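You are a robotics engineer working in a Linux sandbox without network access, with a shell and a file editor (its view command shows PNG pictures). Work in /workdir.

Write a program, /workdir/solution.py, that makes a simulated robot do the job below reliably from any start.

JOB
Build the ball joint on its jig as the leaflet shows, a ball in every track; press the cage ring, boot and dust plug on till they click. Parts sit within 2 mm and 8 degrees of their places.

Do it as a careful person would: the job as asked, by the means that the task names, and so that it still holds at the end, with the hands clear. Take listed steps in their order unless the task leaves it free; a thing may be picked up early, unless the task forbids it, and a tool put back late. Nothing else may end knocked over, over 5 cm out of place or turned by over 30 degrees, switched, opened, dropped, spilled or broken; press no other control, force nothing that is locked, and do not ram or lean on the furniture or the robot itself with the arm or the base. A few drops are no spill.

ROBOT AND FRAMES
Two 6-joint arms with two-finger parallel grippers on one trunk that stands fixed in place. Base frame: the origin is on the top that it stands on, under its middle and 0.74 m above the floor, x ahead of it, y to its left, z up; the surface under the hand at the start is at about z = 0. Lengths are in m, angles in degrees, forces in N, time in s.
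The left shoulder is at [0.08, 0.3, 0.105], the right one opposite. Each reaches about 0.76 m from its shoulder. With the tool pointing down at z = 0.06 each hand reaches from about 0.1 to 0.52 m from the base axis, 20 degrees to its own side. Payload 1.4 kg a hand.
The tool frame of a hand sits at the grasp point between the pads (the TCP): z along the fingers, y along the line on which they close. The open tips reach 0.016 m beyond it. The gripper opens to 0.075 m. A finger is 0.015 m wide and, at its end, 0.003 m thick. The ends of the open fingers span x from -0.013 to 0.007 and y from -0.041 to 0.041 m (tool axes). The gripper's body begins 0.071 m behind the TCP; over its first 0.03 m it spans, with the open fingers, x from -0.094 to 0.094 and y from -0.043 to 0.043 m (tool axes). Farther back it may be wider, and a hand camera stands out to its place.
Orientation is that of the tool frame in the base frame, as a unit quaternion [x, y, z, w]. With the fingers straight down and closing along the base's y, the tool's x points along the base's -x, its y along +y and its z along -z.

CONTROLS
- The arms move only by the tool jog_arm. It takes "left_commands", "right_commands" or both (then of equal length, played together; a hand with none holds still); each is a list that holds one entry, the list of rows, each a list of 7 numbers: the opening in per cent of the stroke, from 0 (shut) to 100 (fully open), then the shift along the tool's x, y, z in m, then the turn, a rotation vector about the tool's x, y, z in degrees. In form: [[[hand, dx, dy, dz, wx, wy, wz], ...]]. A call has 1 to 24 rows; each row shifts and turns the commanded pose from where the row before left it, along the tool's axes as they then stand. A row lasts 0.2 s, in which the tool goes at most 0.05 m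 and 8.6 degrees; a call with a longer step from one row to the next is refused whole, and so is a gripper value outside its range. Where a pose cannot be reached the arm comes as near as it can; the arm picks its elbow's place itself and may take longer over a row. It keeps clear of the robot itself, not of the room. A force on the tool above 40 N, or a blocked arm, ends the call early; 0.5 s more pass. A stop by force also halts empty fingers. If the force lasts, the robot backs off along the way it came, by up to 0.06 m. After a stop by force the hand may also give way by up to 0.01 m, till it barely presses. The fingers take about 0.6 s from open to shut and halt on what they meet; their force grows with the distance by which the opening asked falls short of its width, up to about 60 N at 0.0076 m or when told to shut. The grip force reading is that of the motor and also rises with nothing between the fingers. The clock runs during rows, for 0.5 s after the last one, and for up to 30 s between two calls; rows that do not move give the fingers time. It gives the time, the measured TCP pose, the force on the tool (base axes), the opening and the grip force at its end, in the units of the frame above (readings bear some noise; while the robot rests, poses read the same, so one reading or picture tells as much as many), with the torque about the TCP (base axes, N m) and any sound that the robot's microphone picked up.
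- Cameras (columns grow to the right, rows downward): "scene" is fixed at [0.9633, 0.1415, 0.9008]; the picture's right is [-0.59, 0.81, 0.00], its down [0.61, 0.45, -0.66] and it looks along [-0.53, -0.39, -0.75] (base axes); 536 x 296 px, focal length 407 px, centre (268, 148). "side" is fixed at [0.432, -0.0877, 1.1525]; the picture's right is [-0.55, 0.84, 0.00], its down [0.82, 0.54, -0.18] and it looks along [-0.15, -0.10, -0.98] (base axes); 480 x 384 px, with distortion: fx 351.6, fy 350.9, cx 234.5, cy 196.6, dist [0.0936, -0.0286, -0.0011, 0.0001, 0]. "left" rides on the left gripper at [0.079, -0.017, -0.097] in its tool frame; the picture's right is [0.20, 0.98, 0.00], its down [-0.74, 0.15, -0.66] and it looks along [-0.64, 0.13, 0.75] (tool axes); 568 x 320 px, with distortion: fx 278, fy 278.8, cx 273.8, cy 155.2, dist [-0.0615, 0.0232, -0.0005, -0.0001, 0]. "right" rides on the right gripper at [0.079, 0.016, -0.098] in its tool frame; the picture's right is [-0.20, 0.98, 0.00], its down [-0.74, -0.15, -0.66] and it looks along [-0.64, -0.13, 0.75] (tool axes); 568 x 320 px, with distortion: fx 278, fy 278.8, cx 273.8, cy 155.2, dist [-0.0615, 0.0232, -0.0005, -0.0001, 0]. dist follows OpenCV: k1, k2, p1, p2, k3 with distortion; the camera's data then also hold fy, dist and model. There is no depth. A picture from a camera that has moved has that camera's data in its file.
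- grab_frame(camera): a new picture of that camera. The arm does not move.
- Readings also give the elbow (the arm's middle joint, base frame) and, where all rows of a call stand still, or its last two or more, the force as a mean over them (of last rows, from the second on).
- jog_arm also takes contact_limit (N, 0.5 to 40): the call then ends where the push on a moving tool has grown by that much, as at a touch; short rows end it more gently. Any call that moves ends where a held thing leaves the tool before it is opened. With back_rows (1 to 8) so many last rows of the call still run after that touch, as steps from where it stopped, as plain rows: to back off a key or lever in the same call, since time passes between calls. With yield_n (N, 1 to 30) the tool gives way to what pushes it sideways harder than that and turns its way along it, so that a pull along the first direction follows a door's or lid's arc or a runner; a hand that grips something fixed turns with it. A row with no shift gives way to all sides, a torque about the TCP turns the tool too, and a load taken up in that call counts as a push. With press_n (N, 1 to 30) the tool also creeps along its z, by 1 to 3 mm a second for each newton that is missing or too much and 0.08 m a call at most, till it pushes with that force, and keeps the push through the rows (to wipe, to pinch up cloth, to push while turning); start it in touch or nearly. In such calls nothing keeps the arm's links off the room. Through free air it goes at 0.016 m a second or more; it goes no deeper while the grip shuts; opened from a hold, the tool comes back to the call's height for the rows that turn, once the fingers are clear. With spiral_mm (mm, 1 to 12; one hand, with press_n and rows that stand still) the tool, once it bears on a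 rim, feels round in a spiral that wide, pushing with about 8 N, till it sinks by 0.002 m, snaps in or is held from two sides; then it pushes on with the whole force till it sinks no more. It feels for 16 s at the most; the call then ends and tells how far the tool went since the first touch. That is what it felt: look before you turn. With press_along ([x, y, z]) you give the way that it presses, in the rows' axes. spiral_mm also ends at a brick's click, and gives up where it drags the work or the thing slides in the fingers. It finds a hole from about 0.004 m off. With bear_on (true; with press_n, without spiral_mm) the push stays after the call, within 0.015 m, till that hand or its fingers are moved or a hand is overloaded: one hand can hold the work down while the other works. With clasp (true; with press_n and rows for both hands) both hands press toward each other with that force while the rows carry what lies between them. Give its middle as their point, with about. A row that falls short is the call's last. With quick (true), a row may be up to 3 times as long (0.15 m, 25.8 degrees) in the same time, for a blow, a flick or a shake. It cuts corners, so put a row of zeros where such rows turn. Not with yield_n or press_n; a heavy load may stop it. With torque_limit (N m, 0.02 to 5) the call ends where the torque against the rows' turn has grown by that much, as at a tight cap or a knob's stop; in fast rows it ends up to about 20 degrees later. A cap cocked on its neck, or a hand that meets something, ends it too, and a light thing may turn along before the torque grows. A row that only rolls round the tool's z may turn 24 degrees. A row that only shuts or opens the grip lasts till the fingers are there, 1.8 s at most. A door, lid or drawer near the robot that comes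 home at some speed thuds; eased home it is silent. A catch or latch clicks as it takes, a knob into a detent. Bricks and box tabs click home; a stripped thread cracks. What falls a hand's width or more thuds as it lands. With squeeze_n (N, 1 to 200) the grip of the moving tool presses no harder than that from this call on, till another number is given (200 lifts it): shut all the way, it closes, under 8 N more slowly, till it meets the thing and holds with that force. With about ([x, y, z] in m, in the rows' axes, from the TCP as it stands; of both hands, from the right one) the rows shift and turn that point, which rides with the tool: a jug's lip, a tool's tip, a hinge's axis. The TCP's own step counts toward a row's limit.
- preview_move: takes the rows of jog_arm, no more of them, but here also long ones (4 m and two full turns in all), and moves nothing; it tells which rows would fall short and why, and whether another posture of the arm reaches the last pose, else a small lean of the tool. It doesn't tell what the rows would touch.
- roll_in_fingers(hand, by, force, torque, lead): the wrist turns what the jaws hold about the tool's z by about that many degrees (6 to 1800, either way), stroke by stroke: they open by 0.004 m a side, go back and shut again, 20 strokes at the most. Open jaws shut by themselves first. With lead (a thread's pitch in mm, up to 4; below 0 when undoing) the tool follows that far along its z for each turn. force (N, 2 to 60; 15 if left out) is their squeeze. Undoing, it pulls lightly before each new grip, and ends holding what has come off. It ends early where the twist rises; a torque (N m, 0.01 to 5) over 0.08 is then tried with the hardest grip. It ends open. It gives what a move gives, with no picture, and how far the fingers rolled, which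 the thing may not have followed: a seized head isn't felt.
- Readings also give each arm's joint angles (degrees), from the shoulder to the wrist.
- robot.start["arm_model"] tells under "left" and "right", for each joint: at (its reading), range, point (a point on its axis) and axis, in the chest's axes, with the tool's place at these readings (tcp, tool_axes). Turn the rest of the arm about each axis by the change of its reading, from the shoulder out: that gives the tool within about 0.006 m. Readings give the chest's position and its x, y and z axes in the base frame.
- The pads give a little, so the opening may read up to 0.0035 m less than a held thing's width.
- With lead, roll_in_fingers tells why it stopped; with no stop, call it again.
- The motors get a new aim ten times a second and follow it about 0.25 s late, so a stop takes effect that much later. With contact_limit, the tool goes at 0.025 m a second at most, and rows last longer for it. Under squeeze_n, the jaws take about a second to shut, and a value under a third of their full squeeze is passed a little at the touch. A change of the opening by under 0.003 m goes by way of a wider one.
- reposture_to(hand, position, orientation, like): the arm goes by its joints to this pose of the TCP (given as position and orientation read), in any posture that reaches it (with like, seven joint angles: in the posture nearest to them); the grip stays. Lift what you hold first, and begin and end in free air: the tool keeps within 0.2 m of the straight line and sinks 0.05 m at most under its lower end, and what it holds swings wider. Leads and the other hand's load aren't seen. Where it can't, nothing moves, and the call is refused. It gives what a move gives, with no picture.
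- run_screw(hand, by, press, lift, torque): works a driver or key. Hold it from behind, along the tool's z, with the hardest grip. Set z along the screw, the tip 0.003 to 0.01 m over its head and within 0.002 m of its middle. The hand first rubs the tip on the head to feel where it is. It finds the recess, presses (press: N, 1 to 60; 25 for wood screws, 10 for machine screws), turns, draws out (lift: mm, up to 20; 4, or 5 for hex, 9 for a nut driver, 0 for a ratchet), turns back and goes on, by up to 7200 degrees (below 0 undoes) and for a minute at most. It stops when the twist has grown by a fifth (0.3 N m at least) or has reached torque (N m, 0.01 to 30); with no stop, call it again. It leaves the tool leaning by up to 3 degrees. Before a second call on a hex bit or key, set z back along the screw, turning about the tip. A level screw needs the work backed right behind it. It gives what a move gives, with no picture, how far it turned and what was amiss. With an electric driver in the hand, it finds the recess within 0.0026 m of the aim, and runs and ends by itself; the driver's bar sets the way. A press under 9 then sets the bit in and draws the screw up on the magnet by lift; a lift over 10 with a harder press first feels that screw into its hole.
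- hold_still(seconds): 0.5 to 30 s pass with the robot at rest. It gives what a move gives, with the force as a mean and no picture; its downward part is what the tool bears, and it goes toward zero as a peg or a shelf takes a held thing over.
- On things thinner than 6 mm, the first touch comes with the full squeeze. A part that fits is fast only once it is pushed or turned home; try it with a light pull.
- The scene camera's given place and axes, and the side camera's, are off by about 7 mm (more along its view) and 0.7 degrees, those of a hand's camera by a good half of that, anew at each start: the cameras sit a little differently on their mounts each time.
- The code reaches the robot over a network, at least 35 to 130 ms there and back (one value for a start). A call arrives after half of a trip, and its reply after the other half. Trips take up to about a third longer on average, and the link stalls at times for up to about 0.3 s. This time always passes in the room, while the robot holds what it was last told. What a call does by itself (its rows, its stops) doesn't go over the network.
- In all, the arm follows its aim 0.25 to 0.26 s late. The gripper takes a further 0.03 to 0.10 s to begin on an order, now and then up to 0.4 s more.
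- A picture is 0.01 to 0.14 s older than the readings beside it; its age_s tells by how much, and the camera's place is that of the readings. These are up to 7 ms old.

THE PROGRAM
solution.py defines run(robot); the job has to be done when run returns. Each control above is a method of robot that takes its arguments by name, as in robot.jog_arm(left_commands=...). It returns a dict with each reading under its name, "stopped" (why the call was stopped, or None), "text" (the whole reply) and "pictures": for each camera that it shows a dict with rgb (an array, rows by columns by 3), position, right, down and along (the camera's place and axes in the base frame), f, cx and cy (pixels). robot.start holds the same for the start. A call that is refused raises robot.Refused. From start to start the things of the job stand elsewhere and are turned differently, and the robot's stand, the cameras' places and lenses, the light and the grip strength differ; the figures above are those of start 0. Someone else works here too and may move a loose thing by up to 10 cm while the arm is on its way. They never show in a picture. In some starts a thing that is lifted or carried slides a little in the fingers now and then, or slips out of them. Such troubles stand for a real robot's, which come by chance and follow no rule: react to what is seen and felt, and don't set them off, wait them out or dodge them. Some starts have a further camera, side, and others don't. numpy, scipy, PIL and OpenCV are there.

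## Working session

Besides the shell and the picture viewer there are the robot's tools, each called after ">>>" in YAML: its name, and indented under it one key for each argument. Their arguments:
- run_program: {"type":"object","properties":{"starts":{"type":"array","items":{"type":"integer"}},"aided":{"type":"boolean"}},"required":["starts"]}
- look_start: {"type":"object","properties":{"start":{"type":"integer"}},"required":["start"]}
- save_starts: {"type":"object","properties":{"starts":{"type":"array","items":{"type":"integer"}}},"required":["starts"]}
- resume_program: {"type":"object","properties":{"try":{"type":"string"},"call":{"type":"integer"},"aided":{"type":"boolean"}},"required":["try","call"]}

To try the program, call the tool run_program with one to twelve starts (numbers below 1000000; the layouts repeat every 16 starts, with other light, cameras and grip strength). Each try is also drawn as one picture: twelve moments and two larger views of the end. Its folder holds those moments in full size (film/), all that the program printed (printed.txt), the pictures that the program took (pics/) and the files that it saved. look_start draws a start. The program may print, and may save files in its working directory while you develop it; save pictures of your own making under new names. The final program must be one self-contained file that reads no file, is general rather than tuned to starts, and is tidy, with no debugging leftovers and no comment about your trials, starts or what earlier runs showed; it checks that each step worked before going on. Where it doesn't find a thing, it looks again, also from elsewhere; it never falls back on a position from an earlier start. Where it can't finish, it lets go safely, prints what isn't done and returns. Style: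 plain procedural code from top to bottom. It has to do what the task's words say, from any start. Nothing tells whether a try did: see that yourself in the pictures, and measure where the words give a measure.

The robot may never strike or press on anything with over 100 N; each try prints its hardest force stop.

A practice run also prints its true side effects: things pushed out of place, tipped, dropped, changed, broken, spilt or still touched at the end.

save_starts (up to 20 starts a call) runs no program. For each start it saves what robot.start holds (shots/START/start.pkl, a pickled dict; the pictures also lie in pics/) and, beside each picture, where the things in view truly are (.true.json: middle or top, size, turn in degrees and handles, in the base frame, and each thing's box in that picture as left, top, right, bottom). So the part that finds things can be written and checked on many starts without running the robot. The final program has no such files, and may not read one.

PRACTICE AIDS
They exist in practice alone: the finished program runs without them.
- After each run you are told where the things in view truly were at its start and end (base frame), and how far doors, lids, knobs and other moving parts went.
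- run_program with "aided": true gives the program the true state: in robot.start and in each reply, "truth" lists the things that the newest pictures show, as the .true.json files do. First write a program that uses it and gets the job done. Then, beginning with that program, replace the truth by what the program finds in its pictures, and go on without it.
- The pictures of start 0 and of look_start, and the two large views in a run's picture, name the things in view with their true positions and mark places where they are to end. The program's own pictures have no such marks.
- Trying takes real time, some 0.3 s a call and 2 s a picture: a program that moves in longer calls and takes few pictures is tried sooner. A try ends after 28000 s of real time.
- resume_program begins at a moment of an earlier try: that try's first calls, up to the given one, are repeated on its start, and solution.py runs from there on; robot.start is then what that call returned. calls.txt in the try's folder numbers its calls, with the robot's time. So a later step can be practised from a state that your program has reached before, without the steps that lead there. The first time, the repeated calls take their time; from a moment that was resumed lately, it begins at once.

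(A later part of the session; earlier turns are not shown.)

```bash
cd /workdir; sed -n 255,300p runs/037_start180/out.txt | cut -c1-260; echo ======; sed -n 30,165p runs/037_start194/out.txt | cut -c1-200
```

```text
426  down [ 0.79 -0.27 45.89] -0.2 tilt 0.4 of 43.5  
427  press 5 [-0.4   0.39 39.48] snap 
431 #149 jig 0.80 441 [ 216.5  -101.5     0.43] y-14.9 t0.3 
431 #150 mounted boot 0.83 322 [ 215.57 -102.89   39.34] y-29.9 t0.1 TRUE c [ 221. -104.   74.] d [-5.38  1.14  0.09] yaw 18.0 tilt 0
SNAP 431 dust plug clock 220
435 #151 observe b310,-288:0.00 b-121,202:0.02 b-159,145:0.01 b-223,34:0.01 b489,-399:0.01 b137,135:0.04 b199,-153:0.01 
440 #152 observe b310,-288:0.00 b-121,202:0.02 b-159,145:0.01 b-223,34:0.01 b489,-399:0.01 b137,135:0.04 b-253,-133:0.06 
444 #153 observe b-121,202:0.02 b-159,145:0.01 b-223,34:0.01 b489,-399:-0.00 b137,135:0.04 b-253,-133:0.06 
448 #154 observe b-121,202:0.02 b-159,145:0.01 b-223,34:0.01 b137,135:0.04 b-253,-133:0.06 
454 #155 observe b-121,202:0.02 b-159,145:0.01 b-223,34:0.01 b-253,-133:0.06 
458 #156 observe b-121,202:0.02 b-159,145:0.01 b-223,34:0.01 b-253,-133:0.06 
463 #157 observe b-121,202:0.02 b-159,145:0.01 b-223,34:0.01 b-253,-133:0.06 b561,-334:0.05 
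467 #158 observe b-121,202:0.02 b-159,145:0.01 b-223,34:0.01 b-253,-133:0.06 b561,-334:0.05 b85,-386:0.01 
471 #159 observe b-121,202:0.02 b-159,145:0.01 b-223,34:0.01 b-253,-133:0.06 b561,-334:0.05 b85,-386:0.01 plug-18,102:0.32 
477 #160 dust plug 0.80 86 [-19.72 102.23   4.77] y0.5 t0.7 TRUE c [-12.  99.  15.] d [-7.84  3.09  4.27] yaw -10.0 tilt 0
479 #161 dust plug 0.80 86 [-19.16 100.75   1.42] y-0.1 t0.6 TRUE c [-12.  99.  15.] d [-7.3   1.77  0.92] yaw -10.0 tilt 0
481 #162 dust plug 0.76 73 [-20.12 100.21   0.78] y5.3 t0.6 TRUE c [-12.  99.  15.] d [-8.24  1.12  0.28] yaw -10.0 tilt 0
485     shut on dust plug 14.3 tips 14.2 
487 #163 held dust plug 0.75 44 [-17.69  95.65  13.51] y0.2 t0.9 TRUE c [-10.  95.  28.] d [-7.88  0.78  0.01] yaw -12.0 tilt 1
trying again: there is no clear way for the dust plug
trying again: there is no clear way for the dust plug
trying again: there is no clear way for the dust plug
trying again: there is no clear way for the dust plug
trying again: there is no clear way for the dust plug
trying again: there is no clear way for the dust plug
511 #164 dust plug 0.79 85 [ 13.35 114.34   3.55] y-0.0 t0.5 TRUE c [ 21. 111.  15.] d [-7.69  3.21  3.05] yaw -13.0 tilt 0
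513 #165 dust plug 0.81 86 [ 13.13 112.63  -0.06] y-1.0 t0.4 TRUE c [ 21. 111.  15.] d [-7.97  1.59 -0.56] yaw -13.0 tilt 0
515 #166 dust plug 0.67 74 [ 12.7  112.9    0.67] y1.6 t0.5 TRUE c [ 21. 111.  15.] d [-8.33  1.77  0.17] yaw -13.0 tilt 0
517     shut on dust plug 14.3 tips 14.2 
519 #167 held dust plug 0.67 50 [ 12.74 111.54  12.1 ] y-0.7 t0.5 TRUE c [ 21. 110.  26.] d [-8.29  1.42  0.6 ] yaw -14.0 tilt 0
524 #168 held dust plug 0.65 52 [ 214.97 -101.    120.15] y15.4 t0.7 TRUE c [ 220. -102.  135.] d [-4.85  1.02 -0.35] yaw 3.0 tilt 1
524 #169 jig 0.79 362 [ 216.15 -102.04    0.23] y-15.0 t0.2 
532 #170 held dust plug 0.65 52 [ 215.64 -101.63  113.83] y14.9 t0.5 TRUE c [ 222. -103.  129.] d [-6.25  1.44 -0.67] yaw 2.0 tilt 1
532 #171 jig 0.78 352 [ 215.89 -102.38   -0.06] y-14.9 t0.1 
532  off [ -0.04   0.8  113.89] -0.1 tilt 0.5 
534 #172 held dust plug 0.69 53 [ 214.1  -103.23  106.37] y15.6 t1.9 TRUE c [ 221. -104.  121.] d [-6.55  1.1  -0.14] yaw 3.0 tilt 1
534 #173 jig 0.77 366 [ 215.45 -102.07    0.1 ] y-14.9 t0.2 
534  down [ -1.73  -0.64 106.29] 0.5 tilt 1.9 of 103.0  
535  press 5 [ -1.82  -0.39 102.14]  
536  press 9 [-1.78 -0.83 98.04] snap 
540 #174 jig 0.75 399 [ 216.71 -101.69    0.25] y-15.0 t0.0 
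540 #175 mounted dust plug 0.70 78 [ 215.09 -102.92   98.96] y15.1 t2.6 TRUE c [ 221. -104.  113.] d [-6.38  0.62  0.45] yaw 2.0 tilt 2
SNAP 540 end clock 220
DONE
======
62     ball at [347.61 333.16  10.  ] 
64 #24 jig 0.89 80 [291.28 267.89  -0.43] y-0.1 t0.1 
64 #25 ball 1.7 1.25 0 [347.79 332.12   9.5 ] y0.0 t0.0 TRUE c [344. 342.   8.] d [ 3.79 -9.88  9.  ] yaw 23.0 tilt 0
64     ball at [347.6  332.28   9.99] 
68 #26 jig 0.87 103 [291.77 267.85  -0.51] y-0.1 t0.1 
68 #27 ball 0.6 1.27 0 [346.92 331.25   8.92] y0.0 t0.0 TRUE c [344. 342.   8.] d [  2.92 -10.75   8.42] yaw 23.0 tilt 0
68     ball at [346.95 331.33   9.97] 
70     pad margin 5.9 
71     shut on ball 0.0 tips -0.1 
trying again: the fingers missed the ball
78 #28 jig 0.89 73 [291.17 268.69   0.6 ] y-0.1 t0.1 
78 #29 ball 5.0 1.22 0 [347.07 351.52  19.85] y0.0 t0.0 TRUE c [348. 372.   8.] d [ -0.93 -20.48  19.35] yaw 28.0 tilt 125
78     ball at [355.1  366.09   0.  ] 
82 #30 jig 0.85 440 [292.14 268.46  -1.05] y-0.1 t0.1 
82 #31 ball -6.4 0.27 0 [332.88 337.12   1.51] y0.0 t0.0 TRUE c [348. 372.   8.] d [-15.12 -34.88   1.01] yaw 28.0 tilt 125
82 #32 observe b355,368:0.50 b293,118:0.50 b312,416:0.50 ring376,134:0.24 b165,471:0.00 race418,567:0.18 b177,86:0.50 cage168,212:0.25 race184,531:0.25 plug140,403:0.27 b212,718:0.06 b259,727:0.01 boo
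trying again: the ball is not where it was seen
85 #33 jig 0.85 457 [291.57 268.32  -0.11] y0.1 t0.0 
88 #34 jig 0.79 262 [289.68 268.7    0.51] y-0.6 t0.7 
88 #35 observe b355,368:0.50 b295,119:0.50 b312,416:0.50 ring376,134:0.24 b165,471:0.00 race418,567:0.18 b176,86:0.50 cage168,212:0.25 race183,531:0.25 plug140,403:0.27 b212,717:0.06 b259,727:0.01 boo
91 #36 jig 0.89 503 [289.12 269.44  -1.93] y0.0 t0.7 
91 #37 observe b355,368:0.50 b295,119:0.50 b312,416:0.50 ring376,134:0.24 race418,567:0.18 b176,86:0.50 cage168,211:0.25 race183,531:0.25 plug139,403:0.27 b212,717:0.06 b259,727:0.01 boot400,23:0.22 b
missing ['ball']
SNAP 91 outer race clock 220
95 #38 outer race 0.69 387 [185.45 532.69   2.44] y-17.1 t1.2 TRUE c [179. 531.  13.] d [6.57 1.45 2.43] yaw -17.0 tilt 0
97 #39 outer race 0.68 376 [185.77 530.89   1.33] y-17.2 t0.8 TRUE c [179. 531.  13.] d [ 6.85 -0.27  1.33] yaw -17.0 tilt 0
99 #40 outer race 0.71 352 [185.45 530.06   0.32] y-17.2 t0.7 TRUE c [179. 531.  13.] d [ 6.54 -1.08  0.32] yaw -17.0 tilt 0
101     shut on outer race 11.7 tips 10.2 
103 #41 held outer race 0.72 319 [186.43 528.05  15.12] y-17.4 t0.2 TRUE c [179. 530.  27.] d [ 7.45 -1.99  1.12] yaw -17.0 tilt 0
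109 #42 held outer race 0.79 319 [292.45 269.44  58.18] y-0.3 t0.3 TRUE c [284. 272.  72.] d [ 8.37 -2.57 -0.82] yaw 0.0 tilt 1
109 #43 jig 0.84 280 [290.78 266.62  -0.39] y0.0 t0.7 
117 #44 held outer race 0.77 319 [290.83 267.22  28.09] y-1.1 t0.4 TRUE c [283. 269.  41.] d [ 7.85 -1.87  0.09] yaw -1.0 tilt 0
117 #45 jig 0.80 282 [290.95 268.05   0.14] y-0.1 t0.3 
117  off [ 0.68 -0.59 27.96] -1.0 tilt 0.5 
119 #46 held outer race 0.75 320 [290.85 268.51  20.04] y0.2 t0.2 TRUE c [283. 270.  33.] d [ 7.85 -1.44  0.04] yaw 0.0 tilt 0
119 #47 jig 0.83 271 [291.28 268.66  -0.2 ] y-0.1 t0.1 
119  down [-0.12 -0.43 20.21] 0.3 tilt 0.2 of 19.0  
123 #48 jig 0.77 669 [290.82 268.92  -0.73] y-0.1 t0.2 
123 #49 mounted outer race 0.76 378 [291.2  268.35  19.94] y0.1 t0.3 TRUE c [283. 270.  33.] d [ 8.14 -1.66 -0.06] yaw 0.0 tilt 0
SNAP 123 ball cage clock 220
127 #50 ball cage 0.06 233 [175.58 222.79  -0.45] y-5.4 t0.7 TRUE c [151. 279.   9.] d [ 24.59 -56.1   -0.2 ] yaw -26.0 tilt 0
127 #51 observe b355,368:0.50 b294,117:0.50 b312,416:0.50 ring376,134:0.24 race418,567:0.18 b176,86:0.50 plug140,403:0.27 b212,718:0.06 b259,727:0.01 boot400,23:0.22 b438,-106:0.25 b427,-138:0.05 cage
trying again: the ball cage is not where it was seen
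148 #52 ball cage 0.58 281 [157.17 276.49   2.02] y-25.9 t0.7 TRUE c [151. 279.   9.] d [ 6.29 -2.48  2.27] yaw -26.0 tilt 0
trying again: the left arm fell short
163 #53 jig 0.65 705 [285.97 266.56   1.8 ] y-0.3 t0.6 
166 #54 jig 0.64 740 [289.47 268.19  -4.36] y0.2 t0.3 
169 #55 jig 0.53 710 [289.35 269.64  -1.46] y0.4 t0.2 
172 #56 jig 0.64 692 [291.8  267.11  -1.16] y-0.0 t0.2 
175 #57 jig 0.67 773 [288.98 270.49   1.25] y0.3 t0.2 
175 #58 observe b355,368:0.50 b294,117:0.50 b312,417:0.50 ring376,134:0.24 race418,567:0.18 b177,86:0.50 plug140,404:0.27 b212,718:0.06 b259,728:0.01 boot401,24:0.22 b438,-106:0.25 b428,-138:0.05 cage
175 #59 observe b355,368:0.50 b294,116:0.50 b311,411:0.50 ring376,134:0.24 race418,567:0.18 b177,86:0.50 plug140,404:0.27 b212,718:0.06 b259,728:0.01 b433,-104:0.37 cage158,278:0.17 b244,277:0.16 b272
175 #60 observe b355,368:0.50 b294,112:0.50 b311,411:0.50 ring376,134:0.24 race418,567:0.18 b176,80:0.50 plug140,404:0.27 b212,718:0.06 b259,728:0.01 b433,-104:0.37 cage158,278:0.17 b244,277:0.15 b272
175 #61 observe b355,368:0.50 b295,116:0.50 b311,411:0.50 ring376,134:0.24 race418,567:0.18 b176,80:0.50 plug140,404:0.27 b212,718:0.06 b259,728:0.01 b433,-104:0.37 cage158,278:0.17 b244,277:0.23 b272
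175 #62 observe b355,368:0.50 b296,118:0.50 b311,408:0.50 ring376,134:0.24 race418,567:0.18 b176,80:0.50 plug140,404:0.27 b212,718:0.06 b259,728:0.01 b433,-104:0.37 cage158,278:0.17 b244,277:0.32 b272
181 #63 ball cage 0.70 221 [161.47 279.6    4.2 ] y-26.3 t0.2 TRUE c [151. 279.   9.] d [10.5   0.61  4.45] yaw -26.0 tilt 0
183 #64 ball cage 0.72 207 [159.14 279.8    1.79] y-26.0 t0.2 TRUE c [151. 279.   9.] d [8.16 0.81 2.04] yaw -26.0 tilt 0
185 #65 ball cage 0.72 193 [159.33 279.3    0.41] y-26.0 t0.2 TRUE c [151. 279.   9.] d [8.33 0.33 0.66] yaw -26.0 tilt 0
187     shut on ball cage 54.7 tips 8.6 
189 #66 held ball cage 0.64 186 [156.93 278.07  12.61] y-25.8 t0.9 TRUE c [148. 277.  20.] d [8.98 1.2  1.86] yaw -26.0 tilt 1
194 #67 held ball cage 0.70 187 [294.36 270.7   65.89] y0.0 t1.1 TRUE c [282. 272.  74.] d [12.28 -1.45  1.14] yaw 0.0 tilt 1
194 #68 jig 0.64 400 [294.58 269.17   1.18] y-0.3 t0.2 
204 #69 held ball cage 0.68 186 [290.59 270.84  49.66] y0.3 t0.3 TRUE c [283. 271.  59.] d [ 7.57 -0.2  -0.09] yaw 0.0 tilt 1
204 #70 jig 0.60 419 [290.36 270.42  -0.49] y-0.0 t0.2 
204  off [-0.43  0.4  50.11] 0.3 tilt 0.3 
206 #71 held ball cage 0.64 187 [292.79 277.56  45.86] y-0.0 t1.9 TRUE c [284. 278.  55.] d [ 8.74 -0.74  0.11] yaw 0.0 tilt 2
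206 #72 jig 0.60 367 [291.92 269.65   0.13] y-0.2 t0.1 
206  down [-6.44  4.79 45.71] 0.1 tilt 1.9 of 38.9  
211 #73 held ball cage 0.29 180 [291.94 269.1   41.  ] y-0.2 t0.9 TRUE c [283. 271.  48.] d [ 9.04 -1.79  2.24] yaw 0.0 tilt 0
211 #74 held ball cage 0.28 181 [291.73 268.29  45.99] y-0.4 t1.9 TRUE c [283. 271.  48.] d [ 8.93 -2.95  7.24] yaw 0.0 tilt 0
trying again: the ball cage cannot be made out in the fingers
216 #75 held ball cage 0.66 183 [292.12 267.15  54.58] y-0.1 t0.8 TRUE c [283. 268.  62.] d [ 9.06 -0.74  1.82] yaw 0.0 tilt 1
216 #76 jig 0.58 420 [291.29 270.12   1.76] y-0.0 t0.3 
225 #77 held ball cage 0.64 187 [290.68 268.78  47.35] y0.4 t0.4 TRUE c [281. 270.  55.] d [ 9.75 -1.22  1.6 ] yaw 0.0 tilt 0
225 #78 jig 0.60 382 [292.1  269.6    0.88] y-0.1 t0.1 
225  off [-0.06 -1.55 46.49] 0.4 tilt 0.4 
232 #79 held ball cage 0.68 184 [291.73 267.34  49.38] y-0.1 t0.9 TRUE c [282. 269.  58.] d [ 9.84 -1.58  0.63] yaw 0.0 tilt 0
232 #80 jig 0.58 412 [292.72 269.39   0.28] y-0.1 t0.1 
232  off [ 1.24 -1.78 49.11] -0.0 tilt 1.0 
239 #81 held ball cage 0.70 187 [291.78 268.21  49.39] y-0.1 t0.4 TRUE c [283. 269.  59.] d [ 8.72 -0.8  -0.36] yaw 0.0 tilt 1
239 #82 jig 0.58 407 [290.93 269.46  -0.5 ] y-0.0 t0.1 
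239  off [ 1.47  0.04 49.87] -0.2 tilt 0.4 
246 #83 held ball cage 0.67 188 [291.02 270.81  49.13] y-0.1 t0.4 TRUE c [282. 272.  58.] d [ 9.09 -1.21  0.37] yaw 0.0 tilt 0
246 #84 jig 0.59 409 [292.35 269.15  -0.2 ] y-0.1 t0.2 
246  off [-2.01 -0.24 49.32] -0.0 tilt 0.5 
248 #85 held ball cage 0.62 185 [296.22 275.48  46.67] y-0.1 t1.7 TRUE c [287. 276.  55.] d [ 9.1  -0.77  0.92] yaw 0.0 tilt 2
248 #86 jig 0.61 365 [291.34 270.02   0.5 ] y0.0 t0.1 
248  down [-2.41  6.99 46.16] -0.2 tilt 1.6 of 39.1  
253 #87 held ball cage 0.30 184 [291.26 268.97  40.55] y0.2 t1.9 TRUE c [283. 271.  48.] d [ 8.36 -1.74  1.79] yaw 0.0 tilt 0
253 #88 held ball cage 0.29 180 [291.2  269.36  39.88] y0.2 t1.0 TRUE c [283. 271.  48.] d [ 8.34 -1.56  1.13] yaw 0.0 tilt 0
trying again: the ball cage cannot be made out in the fingers
258 #89 held ball cage 0.67 186 [292.52 270.11  49.68] y-0.3 t0.5 TRUE c [283. 271.  57.] d [ 9.6  -0.85  1.93] yaw 0.0 tilt 0
258 #90 jig 0.59 405 [291.98 269.82   1.59] y-0.1 t0.1 
267 #91 held ball cage 0.67 186 [290.42 270.69  48.06] y0.2 t0.4 TRUE c [281. 271.  57.] d [ 9.45 -0.36  0.31] yaw 0.0 tilt 0
267 #92 jig 0.59 401 [291.94 269.54  -0.45] y-0.1 t0.1 
267  off [-1.77 -0.73 48.49] 0.2 tilt 0.4 
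274 #93 held ball cage 0.66 184 [289.72 270.3   50.38] y0.2 t0.2 TRUE c [281. 272.  60.] d [ 8.69 -1.69 -0.37] yaw 0.0 tilt 0
274 #94 jig 0.61 420 [291.63 269.27  -0.43] y-0.1 t0.1 
274  off [-1.84 -1.19 50.79] 0.2 tilt 0.2 
281 #95 held ball cage 0.67 184 [291.93 267.66  49.45] y-0.0 t0.6 TRUE c [283. 269.  58.] d [ 8.99 -1.27  0.7 ] yaw 0.0 tilt 0
281 #96 jig 0.58 406 [292.2  269.98   0.54] y0.0 t0.1 
281  off [ 1.83 -1.26 48.92] -0.0 tilt 0.7 
trying again: the right hand has come down on something
302 #97 ball cage 0.75 256 [159.33 143.92   1.99] y-0.2 t1.1 TRUE c [152. 148.   9.] d [ 7.45 -3.95  2.24] yaw 0.0 tilt 0
304 #98 ball cage 0.77 250 [160.37 145.95   1.1 ] y0.0 t0.8 TRUE c [152. 148.   9.] d [ 8.46 -1.95  1.35] yaw 0.0 tilt 0
306 #99 ball cage 0.77 250 [159.58 146.34   0.21] y-0.2 t0.5 TRUE c [152. 148.   9.] d [ 7.62 -1.59  0.46] yaw 0.0 tilt 0
310     shut on ball cage 54.7 tips 9.0 
312 #100 held ball cage 0.77 237 [159.57 147.43  12.85] y-0.1 t0.4 TRUE c [151. 149.  21.] d [ 8.6  -1.62  1.1 ] yaw 0.0 tilt 1
318 #101 held ball cage 0.76 237 [293.14 268.11  60.61] y0.2 t0.7 TRUE c [284. 268.  71.] d [ 9.06  0.03 -1.14] yaw 0.0 tilt 1
318 #102 jig 0.77 576 [291.6  270.32  -0.65] y0.2 t0.2 
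327 #103 held ball cage 0.77 237 [292.93 270.61  49.42] y-0.1 t0.5 TRUE c [284. 271.  59.] d [ 8.86 -0.42 -0.33] yaw 0.0 tilt 1
327 #104 jig 0.79 560 [291.46 269.29  -0.42] y-0.1 t0.2 
327  off [-0.34  1.9  49.81] 0.0 tilt 0.6 
334 #105 held ball cage 0.76 237 [290.21 269.95  47.6 ] y-0.0 t0.5 TRUE c [281. 271.  56.] d [ 9.28 -1.09  0.85] yaw 0.0 tilt 0
334 #106 jig 0.76 567 [291.71 269.49   0.61] y0.0 t0.1 
334  off [-1.1  -1.05 47.04] -0.1 tilt 0.5 
341 #107 held ball cage 0.77 238 [292.45 270.76  48.99] y-0.7 t0.5 TRUE c [283. 271.  59.] d [ 9.36 -0.26 -0.76] yaw 0.0 tilt 0
341 #108 jig 0.79 563 [291.42 269.55  -0.8 ] y-0.1 t0.1 
341  off [-0.56  1.45 49.69] -0.7 tilt 0.6 
344 #109 held ball cage 0.76 238 [291.93 269.85  49.3 ] y-0.0 t0.3 TRUE c [283. 270.  59.] d [ 8.92 -0.2  -0.45] yaw 0.0 tilt 0
344 #110 jig 0.76 564 [291.76 269.71   0.06] y0.1 t0.2 
344  off [-0.02  0.25 49.24] -0.1 tilt 0.4 
346 #111 held ball cage 0.75 237 [293.31 270.3   45.18] y-0.2 t0.4 TRUE c [284. 271.  55.] d [ 9.25 -0.7  -0.57] yaw 0.0 tilt 0
346 #112 jig 0.77 562 [291.42 269.13  -0.42] y-0.0 t0.2 
346  down [ 0.02  2.14 45.51] -0.2 tilt 0.4 of 36.2  
350 #113 held ball cage 0.70 238 [291.69 268.87  40.44] y0.1 t0.7 TRUE c [283. 269.  50.] d [ 8.62 -0.05 -0.31] yaw 0.0 tilt 1
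350 #114 jig 0.79 553 [291.44 269.59  -0.05] y0.1 t0.1 
350  down [ 0.75 -0.17 40.48] 0.0 tilt 0.7 of 36.2  
355 #115 held ball cage 0.66 238 [292.19 269.69  36.19] y0.1 t0.2 TRUE c [283. 270.  46.] d [ 9.22 -0.27 -0.56] yaw 0.0 tilt 0
355 #116 jig 0.78 561 [291.46 269.71  -0.03] y0.1 t0.1 
355  down [ 0.36  0.62 36.21] 0.0 tilt 0.3 of 36.2  
359 #117 jig 0.75 824 [291.9  269.83  -0.22] y0.0 t0.1 
359 #118 mounted ball cage 0.69 196 [291.96 269.46  25.02] y-0.0 t0.1 TRUE c [283. 270.  34.] d [ 8.96 -0.53  0.27] yaw 0.0 tilt 0
SNAP 359 inner race clock 231
363 #119 inner race 0.53 189 [417.98 572.37   0.98] y-9.3 t0.8 TRUE c [411. 570.  17.] d [7.21 2.41 0.98] yaw -9.0 tilt 0
365 #120 inner race 0.55 188 [418.29 572.03   0.41] y-9.3 t0.8 TRUE c [411. 570.  17.] d [7.52 2.01 0.4 ] yaw -9.0 tilt 0
```

```bash
cd /workdir; cat src/p13*.py
```

```text
# ---------------------------------------------------------------- the job

ORDER = ["outer race", "ball cage", "inner race"] + ["ball"] * 6 + ["cage ring", "boot", "dust plug"]


def still_to_fit(job):
    kinds = list(ORDER)
    for thing in job["things"][1:]:
        if thing["place"] == "jig":
            kinds.remove(thing["kind"])
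    return kinds


def recover(job):
    """After a mishap: note what has slipped out of the fingers, and lift the working hand clear."""
    for hand in [hand for hand in SIDE if "calibrated" in job[hand] and not job[hand]["parked"]]:
        send_commands(job, hand, [], SLOW, rest=3)
        thing = job[hand]["held"]
        if thing is not None and job[hand]["opening"] < 5 * MM:
            refresh(job)
            forget(job, thing)
            job[hand]["held"], job["released"] = None, thing
        lift_clear(job, hand)


def note_mishap(job, mishap):
    """Say what went wrong and get the arms ready for another try."""
    print("trying again:", mishap)
    for _ in range(3):
        with suppress(Mishap):
            return recover(job)


def persist(job, step):
    """Do a step that may simply be begun again after a mishap."""
    for _ in range(4):
        try:
            return step()
        except Mishap as mishap:
            note_mishap(job, mishap)
    return step()


def fit_part(job, kind, aside=False):
    """Get one part into its place, or only the balls on the plate aside, trying again after each mishap."""
    failures, done, job["searches"], job["heard"] = 0, len(mounted(job)), 0, ""
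    for _ in range(20):
        try:
            hand = next((hand for hand in SIDE if job[hand]["held"]), None)
            if hand is not None and (aside or failures % 3 == 0):
                set_down(job, hand)
                hand = None
            if hand is None and job["released"] is not None:
                check_released(job)
            if len(mounted(job)) > done or aside and not on_plate(job):
                return
            if hand is None:
                hand, spot = take(job, kind, aside)
                failures = 0
                if spot is not None:
                    set_down(job, hand, spot)
                    continue
            mount_part(job, hand)
        except Mishap as mishap:
            note_mishap(job, mishap)
            failures += 1
    raise Trouble("the %s could not be fitted" % kind)


def survey(job, hand):
    """Look the bench over with one arm."""
    take_turn(job, hand)
    for _ in range(6):
        if missing(job):
            search_once(job, [hand])


def clear_plate(job, hand):
    """Take balls off the jig's plate, where the outer race would come to bar the way to them."""
    for _ in range(3):
        if not on_plate(job):
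            return
        with suppress(Trouble):
            fit_part(job, "ball", aside=True)
        if "ball" in missing(job):
            take_turn(job, hand)
            for view in islice(jig_views(job, hand), 1, 3):
                observe(job, view)


def prepare(job):
    """Find the jig, correct the nearer arm by it, find the parts and make room for the work."""
    start_filter(job)
    start_arms(job)
    hand = persist(job, lambda: find_jig(job))
    start_chart(job)
    start_search(job)
    persist(job, lambda: survey(job, hand))
    persist(job, lambda: clear_plate(job, hand))


def stand_clear(job):
    """Set down what is still held and draw the arms that have worked back from the jig."""
    for hand in SIDE:
        if job[hand]["held"] is not None:
            set_down(job, hand)
        if "calibrated" in job[hand] and not job[hand]["parked"]:
            park(job, hand)


def run(robot):
    job = {"robot": robot, "things": [], "heard": "", "released": None, "dice": np.random.default_rng(1)}
    try:
        prepare(job)
        while still_to_fit(job):
            fit_part(job, still_to_fit(job)[0])
        print("the ball joint is built")
    except Exception as trouble:
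        print("stopped: %s. Not fitted: %s" % (trouble, ", ".join(still_to_fit(job))))
    try:
        persist(job, lambda: stand_clear(job))
    except Exception as trouble:
        print("the arms could not be drawn back:", trouble)
```

```bash
cd /workdir; cat src/p12*.py
```

```text
# ---------------------------------------------------------------- putting a part in its place

SNAPPING = ("cage ring", "boot", "dust plug")
TOLERANCES = {"inner race": 1.3 * MM, "ball": 1.5 * MM, "outer race": 0.8 * MM}


def easiest_hold(job, hand, places, costs_at):
    """The place, turned within the held part's symmetry, that is easiest to reach; None if none can be."""
    thing = job[hand]["held"]
    kind, turns = thing["kind"], turn("z", np.arange(0, 2 * np.pi - 1e-6, SHAPES[thing["kind"]]["period"] or 15 * DEG))
    holds_ = turns @ inverse(thing["in_tool"])
    if kind == "ball":
        holds_ = grasps(kind).reshape(-1, 4, 4)
        holds_[:, :3, 3] = [0, 0, BALL] - holds_[:, :3, :3] @ apply(thing["in_tool"], [0, 0, BALL])
    costs = np.array([costs_at(place, holds_) for place in places])
    if not np.isfinite(costs).any():
        return None
    which, how = np.unravel_index(costs.argmin(), costs.shape)
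    if kind == "ball":
        thing["in_tool"] = inverse(holds_[how])
        return places[which]
    return places[which] @ turns[how]


def tool_for(job, hand, seat, height):
    """The tool's pose with the held part's foot that high over a seat, which is given relative to the jig."""
    return jig_pose(job) @ seat @ shift(z=height) @ inverse(job[hand]["held"]["in_tool"])


def off_seat(job, hand, seat):
    """The held part's pose relative to its seat."""
    return inverse(jig_pose(job) @ seat) @ true_tool(job, hand) @ job[hand]["held"]["in_tool"]


def carry(job, hand, seat, height, lowest):
    """Bring the held part to a height over a seat, from where it can go on down to the lowest height."""
    goal, down = (joints_for(hand, tool_for(job, hand, seat, z)) for z in (height, lowest))
    take_turn(job, hand, goal[None])
    if joint_room(np.array([goal, down])).min() < 0 or not travel(job, hand, goal, GENTLE, onward=[down]):
        bar(job, hand, np.nan_to_num(goal, nan=9.0))
        raise Mishap("there is no clear way for the %s" % job[hand]["held"]["kind"])


def let_go(job, hand, place, pose, rise):
    """Take the load off the arm, open the fingers a little and lift them away."""
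    thing = job[hand]["held"]
    go_straight(job, hand, true_tool(job, hand), SLOW, push=0)
    job[hand]["held"], job["released"], thing["place"] = None, thing if place == "jig" else None, place
    set_pose(job, thing, pose)
    set_grip(job, hand, GRIPS[thing["kind"]][1] * MM + 6 * MM)
    lift(job, hand, rise)
    chart_obstacles(job)


def held_sideways(thing):
    """By how much a part that was picked up lying has to lean when it is set down, for the tool to clear the bench."""
    pitch = np.arctan2(-thing["in_tool"][0, 2], -thing["in_tool"][2, 2])
    return pitch - 40 * DEG if thing["kind"] in LYING and pitch > 53 * DEG else 0.0


def set_down(job, hand, spot=None):
    """Put the held part on a free spot of the bench. One that has to lean rights itself when it is let go."""
    thing, here = job[hand]["held"], true_tool(job, hand)[:3, 3]
    kind, over = thing["kind"], CLUTTER + MARGIN
    if held_sideways(thing):
        righted = shift(z=TIP / 2) @ turn("y", -held_sideways(thing)) @ shift(z=-TIP / 2) @ thing["in_tool"]
        thing["in_tool"] = righted @ shift(z=edge_points(kind, inverse(righted) @ thing["in_tool"])[:, 2].min())
    spots = [spot] if spot is not None else sorted(free_spots(job, kind), key=lambda spot: np.linalg.norm(spot[:3, 3] - here))[:8]
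    spot = easiest_hold(job, hand, spots, lambda spot, holds_: pose_costs(job, hand, spot @ holds_, over, open_width(kind)))
    if spot is None:
        raise Trouble("there is no room to set the %s down" % kind)
    seat = inverse(jig_pose(job)) @ spot
    carry(job, hand, seat, over, 0.0)
    go_straight(job, hand, tool_for(job, hand, seat, 4 * MM), SLOW)
    thing["borne"] = False
    go_straight(job, hand, tool_for(job, hand, seat, -1.5 * MM), SLOW, push=0)
    thing["merit"] = 0.5
    let_go(job, hand, "bench", spot, pick_rise(dict(thing, pose=spot)))


def check_both(job, hand):
    """Measure the held part and the jig in one picture."""
    view = look(job, hand)
    check_held(job, hand, view)
    return check_jig(job, hand, view)


def glance_past(job, hand):
    """Step aside to see the jig past the held part."""
    here = true_tool(job, hand)
    for side in (-0.08, 0.08):
        goal = joints_for(hand, here @ shift(y=side))
        if joint_room(goal) > 0 and travel(job, hand, goal, GENTLE, effort=0) and check_jig(job, hand):
            return


def line_up(job, hand, seat, height, tolerance):
    """Bring the held part over its seat, looking at both, till it is within the tolerance."""
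    for _ in range(4):
        go_straight(job, hand, tool_for(job, hand, seat, height), SLOW)
        settle(job, hand, tool_for(job, hand, seat, height), tolerance)
        check_both(job, hand)
        off = off_seat(job, hand, seat)
        note(job, "off %s %.1f tilt %.1f" % (off[:3, 3] / MM, yaw_of(off) / DEG, tilt_of(off) / DEG), None, None)
        if np.linalg.norm(off[:2, 3]) < 1.4 * tolerance and tilt_of(off) < 1.5 * DEG:
            return


def feel_round(job, hand, seat, radius):
    """Bear lightly on the rim and slide the part round in a small circle, twisting it to and fro."""
    height, keyed = off_seat(job, hand, seat)[2, 3], SHAPES[job[hand]["held"]["kind"]]["period"] > 0
    angles = np.linspace(0, 2 * np.pi, 13)
    seats = [seat @ shift(radius * np.cos(a), radius * np.sin(a)) @ turn("z", keyed * radius / 0.03 * np.sin(2 * a)) for a in angles]
    path = joints_for(hand, np.array([tool_for(job, hand, place, height) for place in seats + [seat]]))
    if joint_room(path).min() < 0:
        raise Mishap("a pose is out of the %s arm's reach" % hand)
    follow(job, hand, path, SLOW / 3, push=3.0)


def lower_in(job, hand, seat, height, entered):
    """Lower the held part to a height, feeling round till its foot is below the height entered."""
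    go_straight(job, hand, tool_for(job, hand, seat, height), SLOW / 2, push=0)
    for radius in (0.0, 1.0 * MM, 1.8 * MM, 2.6 * MM):
        if radius:
            feel_round(job, hand, seat, radius)
            go_straight(job, hand, tool_for(job, hand, seat, max(height, off_seat(job, hand, seat)[2, 3] - 3 * MM)), SLOW, push=0)
        check_both(job, hand)
        off = off_seat(job, hand, seat)
        note(job, "down %s %.1f tilt %.1f of %.1f %s" % (off[:3, 3] / MM, yaw_of(off) / DEG, tilt_of(off) / DEG, height / MM, job["heard"]), None, None)
        if off[2, 3] < entered or "snap" in job["heard"]:
            return
    raise Mishap("the %s does not go in" % job[hand]["held"]["kind"])


def press_home(job, hand, seat, sits, meets):
    """Enter the held part and press harder step by step till it is heard to snap in. Once it has, it must not be lifted."""
    with suppress(Mishap):
        lower_in(job, hand, seat, max(sits, meets - 6 * MM), max(sits + 1.5 * MM, meets - 2.5 * MM))
        for force in (5.0, 9.0, 14.0, 20.0, 26.0):
            if "snap" not in job["heard"]:
                go_straight(job, hand, tool_for(job, hand, seat, sits), SLOW, push=force)
                note(job, "press %.0f %s %s" % (force, off_seat(job, hand, seat)[:3, 3] / MM, job["heard"]), None, None)
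    if "snap" not in job["heard"]:
        raise Mishap("the %s did not click" % job[hand]["held"]["kind"])


def mount_part(job, hand):
    """Carry the held part to the jig and put it in its place."""
    thing = job[hand]["held"]
    kind = thing["kind"]
    sits, meets, over = np.array(HEIGHTS[kind]) * MM
    seat = easiest_hold(job, hand, free_seats(job, kind), lambda seat, holds_: seat_costs(job, hand, kind, seat, holds_))
    if seat is None or held_sideways(thing):
        set_down(job, hand)
        raise Mishap("the %s has to be taken anew" % kind)
    carry(job, hand, seat, over, release_height(kind, inverse(thing["in_tool"])))
    if not check_both(job, hand):
        glance_past(job, hand)
        carry(job, hand, seat, over, release_height(kind, inverse(thing["in_tool"])))
    settle(job, hand, tool_for(job, hand, seat, over), 2 * MM, 8)
    line_up(job, hand, seat, meets + 3 * MM, TOLERANCES.get(kind, 0.6 * MM))
    job["heard"], loose = "", release_height(kind, inverse(thing["in_tool"]))
    if kind == "ball":
        go_straight(job, hand, tool_for(job, hand, seat, loose), SLOW, push=0)
    elif kind in SNAPPING:
        press_home(job, hand, seat, sits, meets)
    else:
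        lower_in(job, hand, seat, loose - (loose == sits) * MM, loose + 1.7 * MM)
    thing["borne"] = False
    let_go(job, hand, "jig", jig_pose(job) @ seat @ shift(z=sits), over - loose)


# ---------------------------------------------------------------- checking the work

def sheen(job, view, seat):
    """Above 0 if a track shows the busy sheen of a ball, below 0 if it looks empty, 0 if the view does not tell."""
    middle = apply(jig_pose(job) @ seat, [0, 0, HEIGHTS["ball"][0] * MM + BALL])
    toward, things = view["camera"][:3, 3] - middle, [thing for thing in job["things"] if thing["kind"] != "ball"]
    disc = np.array([(a, b) for a in range(-7, 8) for b in range(-7, 8) if a * a + b * b < 51]) * 0.07
    cap = middle + BALL * unit(0.9 * unit(unit(toward) + [0, 0, 1]) + disc @ np.linalg.svd([toward])[2][1:])
    race = apply(jig_pose(job), circle(37.3, RACE_TOP / MM + 1)[:, :3] * MM)
    cap, race = (project(view, points[in_sight(view, points, things)]) for points in (cap, race))
    if len(cap) < 0.7 * len(disc) or len(race) < 10 or np.linalg.norm(toward) > 0.17 and unit(toward)[2] < 0.7:
        return 0.0
    energy, blue = sample(view["energy"], cap), view["tones"][..., 2]
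    return np.mean(energy / (energy + 300)) + np.percentile(sample(blue, cap), 90) / np.median(sample(blue, race)) - 1.5


def filled_tracks(job, hand, seats, belief):
    """Those of the tracks that hold a ball. The views add to the belief till it is firm for each."""
    votes = np.full(len(seats), belief)
    for view in jig_views(job, hand):
        votes += [sheen(job, view, seat) for seat in seats]
        note(job, "tracks %s" % votes, view, None)
        if (abs(votes) > 0.2).all():
            break
    return [seat for seat, vote in zip(seats, votes) if vote > 0]


def is_seated(kind, off):
    """Whether a part is in its place, given its pose relative to that."""
    period = SHAPES[kind]["period"]
    turned = period and abs(wrap(yaw_of(off), period)) > 6 * DEG
    return np.linalg.norm(off[:2, 3]) < 2.8 * MM and abs(off[2, 3]) < 2.8 * MM and tilt_of(off) < 4 * DEG and not turned


def has_gone_home(job, thing):
    """Whether a loose part has found its place on the jig by itself; if so it counts as fitted."""
    kind = thing["kind"]
    seat = jig_pose(job) @ free_seats(job, kind)[0] @ shift(z=HEIGHTS[kind][0] * MM)
    if kind != "ball" and is_seated(kind, inverse(seat) @ thing["pose"]) and (kind not in SNAPPING or "snap" in job["heard"]):
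        set_pose(job, thing, seat)["place"] = "jig"
    return thing["place"] == "jig"


def is_caught(kind, off):
    """Whether a part that is not seated is the cage, down in the outer race where it cannot be gripped."""
    return kind == "ball cage" and np.linalg.norm(off[:2, 3]) < 4 * MM and off[2, 3] < 15 * MM


def level_cage(job, hand, pose):
    """Press with shut fingers on the highest prong of a cage that has caught askew."""
    prongs = (pose @ turn("z", np.arange(6) * SIXTH) @ shift(26 * MM, 0, 18.5 * MM))[:, :3, 3]
    poses = (shift(*prongs[prongs[:, 2].argmax(), :2], RACE_TOP) @ grasps("ball")).reshape(-1, 4, 4)
    costs = pose_costs(job, hand, poses, 0.03, 0.0)
    pressing = poses[costs.argmin()]
    set_grip(job, hand, 0.0)
    if np.isfinite(costs.min()) and travel(job, hand, joints_for(hand, shift(z=0.03) @ pressing), GENTLE):
        check_jig(job, hand)
        settle(job, hand, shift(z=0.03) @ pressing, MM)
        go_straight(job, hand, pressing, SLOW, push=5.0)
        lift(job, hand, 0.03)
    raise Mishap("the ball cage had caught askew")


def sits_right(job, hand, thing):
    """Whether a part is seen in the place over which it was let go."""
    kind = thing["kind"]
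    if kind == "ball":
        return bool(filled_tracks(job, hand, [upright(thing["from_jig"], 0.0)], 0.1))
    for view in jig_views(job, hand):
        fit = locate(view, thing, spread((1, 1, 2), (1, 1, 3)), others_than(job, thing))
        note(job, "mounted " + kind, view, fit)
        if fit is not None and fit["score"] > LEAST_SCORE[kind] - 0.05:
            off = inverse(thing["pose"]) @ fit["pose"]
            if is_seated(kind, off):
                return True
            if is_caught(kind, off):
                level_cage(job, hand, fit["pose"])
    return False


def search_jig(job, hand, kind):
    """Look for a lost part on the jig, in its place or perched there. Two views have to agree on it."""
    sits, meets, _ = np.array(HEIGHTS[kind]) * MM
    seats = free_seats(job, kind)
    if kind == "ball":
        for seat in filled_tracks(job, hand, seats, -0.1) if mounted(job, "inner race") else []:
            job["things"].append(set_pose(job, {"kind": kind, "place": "jig"}, jig_pose(job) @ seat @ shift(z=sits)))
        return
    leans = [np.eye(4)] + [turn("z", a) @ turn("x", tilt * DEG) @ turn("z", -a) for tilt in (12, 24) for a in np.arange(6) * SIXTH]
    variants = [lean @ heading for lean in leans for heading in headings(kind, 10 * DEG) or [np.eye(4)]]
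    part, seat, glimpses = {"kind": kind, "place": "bench", "merit": 0.2}, seats[0] @ shift(z=sits), job["lost"]["glimpses"]
    for view in jig_views(job, hand):
        mark_bare(job, view)
        for from_jig in glimpses:
            fit = locate(view, dict(part, pose=jig_pose(job) @ from_jig), spread(1.2, 2), mounted(job))
            note(job, "perched " + kind, view, fit)
            if part_merit(view, kind, fit) > -0.05:
                if not has_gone_home(job, set_pose(job, part, fit["pose"])) and is_caught(kind, inverse(jig_pose(job) @ seat) @ fit["pose"]):
                    level_cage(job, hand, fit["pose"])
                job["things"].append(part)
                return
        fits = [locate(view, dict(part, pose=jig_pose(job) @ seat @ shift(z=height)), spread(doubt, 5), mounted(job), variants=variants)
                for height, doubt in ((MM, 3), (meets - sits, 8))]
        fit = max(fits, key=lambda fit: part_merit(view, kind, fit))
        note(job, "perched " + kind, view, fit)
        if part_merit(view, kind, fit) > 0:
            glimpses.append(inverse(jig_pose(job)) @ fit["pose"])


def check_released(job):
    """Account for the part that last left the fingers: it sits in its place, or it has to be sought."""
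    thing = job["released"]
    if thing["place"] != "jig" or not sits_right(job, thing["hand"], thing):
        print("the %s is not in its place" % thing["kind"])
        thing["place"] = "unknown"
        lose(job, thing, 0.2 if thing["kind"] == "ball" else 0.1)
        if np.linalg.norm((thing["pose"] - jig_pose(job))[:2, 3]) < 0.11:
            search_jig(job, thing["hand"], thing["kind"])
    job["released"] = None
```

```bash
cd /workdir; cat src/p07*.py
```

```text
# ---------------------------------------------------------------- keeping clear of things
#
# The chart is a grid over the bench, square to the jig, that marks where bare bench has been seen.
# Whatever else lies in front of the jig or beside it counts as low clutter. Whatever lies behind it
# counts as a leaflet, whose face leans back from the last bare place, and then comes the wall.

CELL, CHART_SIZE = 0.004, 401
LEAFLET_LINE, WALL_LINE, LEAFLET_SLOPE = 0.17, 0.47, 1.75
CLUTTER, BOOT_HIGH = 0.04, 0.075
LEVELS = np.array([CLUTTER, BOOT_HIGH, 0.11, 0.15, 0.19, 0.23, 0.275, 2.0])
MARGIN = 0.012
OTHER_ARM, LEAFLET_AND_WALL, BODY, BARRED = 2, slice(3, 5), slice(6, 9), 9


def start_chart(job):
    steps = (np.arange(CHART_SIZE) - CHART_SIZE // 2) * CELL
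    local = np.dstack([*np.meshgrid(steps, steps, indexing="ij"), np.zeros((CHART_SIZE, CHART_SIZE))])
    job["chart"] = {"local": local, "bare": np.zeros((CHART_SIZE, CHART_SIZE), bool)}
    chart_obstacles(job)


def chart_obstacles(job):
    """For each level, the distance of each cell from what may stand that high; below 0 inside."""
    chart = job["chart"]
    depth, clear, points = chart["local"][..., 0], chart["bare"].copy(), apply(jig_pose(job), chart["local"])[..., :2]
    for thing in standing(job):
        clear |= np.linalg.norm(points - thing["pose"][:2, 3], axis=2) < SHAPES[thing["kind"]]["radius"] + 8 * MM
    covered = ndimage.binary_opening(~clear, np.ones((3, 3)), border_value=1)
    by_arms = np.min([np.linalg.norm(points - shoulder(hand)[:2], axis=2) for hand in SIDE], 0) < 0.11
    wide = ndimage.binary_opening(covered & (depth > LEAFLET_LINE) & ~by_arms, np.ones((12, 5)))
    front = np.where(wide, depth, np.inf).min(0)
    leaflet = np.where((depth >= front) & ~by_arms, np.clip((depth - front) * LEAFLET_SLOPE, CLUTTER + MM, 0.27), 0)
    boots = [thing for thing in job["things"] if thing["kind"] == "boot"]
    high = covered & ((np.linalg.norm(chart["local"], axis=2) > 0.5) | (not boots))
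    for boot in boots:
        high |= (np.linalg.norm(points - boot["pose"][:2, 3], axis=2) < 0.145) & (boot["place"] == "bench")
    tall = np.where(depth > WALL_LINE, 2.0, leaflet)
    layers = [covered] + [tall > below for below in LEVELS[:-1]] + [high]
    chart["distances"] = np.dstack([cv2.distanceTransform(np.uint8(~layer), cv2.DIST_L2, 5).clip(0, 999)
                                    - cv2.distanceTransform(np.uint8(layer), cv2.DIST_L2, 5) for layer in layers]) * CELL


def chart_cells(job, points):
    cells = np.round(apply(inverse(jig_pose(job)), points)[..., :2] / CELL).astype(int) + CHART_SIZE // 2
    return tuple(np.moveaxis(np.clip(cells, 0, CHART_SIZE - 1), -1, 0))


def standing(job):
    return [thing for thing in job["things"] if thing["place"] != "hand"]


def upright_distance(aside, above):
    """Distance from an upright body, given how far a point is beside it and above it."""
    return np.hypot(np.maximum(aside, 0), np.maximum(above, 0)) + np.minimum(np.maximum(aside, above), 0)


def load_spheres(thing):
    """Spheres in the tool frame that enclose a held thing."""
    if thing is None:
        return None
    spheres, bottom = [], 0.0
    for _, _, radius, top in SHAPES[thing["kind"]]["hull"]:
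        size = min(radius, (top - bottom) / 2)
        count = int(np.ceil(np.pi * (radius - size) / size)) + 1
        angles = np.arange(count) * 2 * np.pi / count
        spheres += [((radius - size) * np.cos(a), (radius - size) * np.sin(a), (top + bottom) / 2, size * 1.15) for a in angles]
        bottom = top
    return np.c_[apply(thing["in_tool"], np.array(spheres)[:, :3]), np.array(spheres)[:, 3]]


def gaps(job, hand, joints, opening, held=None, skip=()):
    """Clearance of each posture (rows) from each obstacle (columns).

    The columns: charted clutter, the room that moved things may take up, the other arm, the leaflet,
    the wall, the bench, three for the robot's own body, the barred postures, and each known thing.
    """
    middles, radii, link = arm_spheres(hand, joints, opening, load_spheres(held))
    heights, outer = middles[..., 2], link > 0

    def from_spheres(others, sizes, which):
        between = np.linalg.norm(middles[:, which, None] - others[..., None, :, :], axis=3)
        return (between - radii[which, None] - sizes).min((1, 2))

    def from_cylinders(cylinders):
        x, y, radius, top = np.array(cylinders).T
        aside = np.hypot(middles[:, outer, :1] - x, middles[:, outer, 1:2] - y) - radius
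        return (upright_distance(aside, heights[:, outer, None] - top) - radii[outer, None]).min((1, 2))

    if "chart" in job:
        aside = job["chart"]["distances"][chart_cells(job, middles)]
        apart = upright_distance(aside, heights[..., None] - np.r_[LEVELS, BOOT_HIGH]) - radii[:, None]
        columns = [apart[:, outer, 0].min(1), np.minimum(apart[..., -1], heights - radii - CLUTTER)[:, outer].min(1),
                   apart[:, :, 1:-2].min((1, 2)), apart[..., -2].min(1)]
    else:
        columns = [(heights - radii - BOOT_HIGH)[:, outer].min(1)] * 2 + [np.ones(len(heights))] * 2
    other = OTHER[hand]
    other_middles, other_radii, _ = arm_spheres(other, true_joints(job, other), job[other]["opening"])
    pole = beads((0, 0, 60, 32), (-200, 0, 560, 45), 16)
    columns.insert(OTHER_ARM, from_spheres(other_middles[0], other_radii + (0.01 if "calibrated" in job[other] else 0.02), link >= 0))
    columns += [(heights - radii).min(1) + MARGIN,
                from_spheres(pole[:, :3], pole[:, 3], link >= 0),
                from_spheres(middles[:, link == 0], radii[link == 0] - MARGIN, link == 3),
                from_cylinders([(0, 0, 0.055, 0.055)] + [(*shoulder(side)[:2], 0.052, 0.15) for side in SIDE]),
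                np.linalg.norm((np.atleast_2d(joints)[:, None] - job[hand]["barred"]) * [1, 1, 1, 0.6, 0.6, 0.3], axis=2).min(1) / 4 - 0.015]
    for thing in standing(job):
        if not any(thing is skipped for skipped in skip):
            hull = SHAPES[thing["kind"]]["hull"]
            columns.append(from_cylinders(np.c_[apply(thing["pose"], hull[:, :3] * [1, 1, 0])[:, :2], hull[:, 2], hull[:, 3] + thing["pose"][2, 3]]))
    return np.array(columns).T


def is_clear(job, hand, corners):
    """Whether a route keeps its margin, or at least gains room from its two ends on."""
    path = filled(corners)
    if joint_room(path).min() < min(DEG, joint_room(path[[0, -1]]).min() - 1e-6):
        return False
    room = gaps(job, hand, path, job[hand]["opening"], job[hand]["held"])
    gone = np.r_[0, np.cumsum(np.linalg.norm(np.diff(tool_pose(hand, path)[:, :3, 3], axis=0), axis=1))][:, None]
    gain = np.where(np.arange(room.shape[1]) < 2, 0.25, np.where(room[0] < -0.02, 0.0, 0.06))
    return bool((room >= np.minimum(MARGIN, np.minimum(room[0] + gain * gone, room[-1] + gain * (gone[-1] - gone)) - 2 * MM)).all())


def raised(hand, joints, height):
    """Posture with the tool at least that high, drawn toward the shoulder as far as that takes."""
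    pose = tool_pose(hand, joints)
    inward = np.r_[(shoulder(hand) - pose[:3, 3])[:2], 0]
    for part in np.arange(0, 0.5, 0.05):
        lifted = joints_for(hand, shift(*(inward * part + [0, 0, max(height - pose[2, 3], 0)])) @ pose)
        if joint_room(lifted) > 2 * DEG:
            return lifted
    return joints


def routes(job, hand, goal, effort):
    """Corners of ways from the arm's posture to the goal: straight, raised, back the way it came, or by a detour."""
    start = true_joints(job, hand)
    yield [start, goal]
    for height in (0.06, 0.075, 0.09, 0.11, 0.13, 0.15, 0.17):
        yield [start, raised(hand, start, height), raised(hand, goal, height), goal]
    trail = job[hand]["trail"][::-1][:10]
    for count in range(2, len(trail) + 1 if effort else 0):
        yield [start, *trail[:count], goal]
    ends = [raised(hand, joints, tool_pose(hand, joints)[2, 3] + 0.04) for joints in (start, goal)]
    bank = job[hand]["bank"]
    detour = (abs(bank - start) + abs(bank - goal)) @ [2, 1.5, 1.5, 1, 1, 0.4]
    for k, via in enumerate(bank[np.argsort(detour * job["dice"].uniform(1, 1.5, len(bank)))[:effort]]):
        yield [start, *ends[:1][:k % 2], via, *ends[1:][:k // 2 % 2], goal]


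def travel(job, hand, goal, pace=FAST, effort=150, onward=()):
    """Move to a posture by a clear way, if the robot can then go on through the onward postures; else False."""
    for corners in routes(job, hand, goal, effort):
        if is_clear(job, hand, corners):
            if robot_allows(job, hand, [*corners, *onward]):
                for start, end in zip(corners, corners[1:]):
                    if abs(end - start).max() > 1e-6:
                        follow(job, hand, filled([start, end])[1:], pace)
                job[hand]["trail"] += corners
                return True
            if gaps(job, hand, np.array([goal, *onward]), 0.0)[:, BARRED].min() < 0:
                break
    return False


def posture_bank(job, hand, count=9000):
    """Many postures with the hand well above the bench, to look from and to pass through."""
    radius, bearing, height, heading, pitch = job["dice"].uniform(
        [0.12, -np.pi, 0.085, -110 * DEG, -25 * DEG], [0.52, np.pi, 0.21, 110 * DEG, 25 * DEG], (count, 5)).T
    poses = pointing(bearing + heading, pitch)
    poses[:, :3, 3] = np.c_[shoulder(hand)[:2] + radius[:, None] * np.c_[np.cos(bearing), np.sin(bearing)], height]
    joints = joints_for(hand, poses)
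    return joints[joint_room(joints) > 7 * DEG]
```

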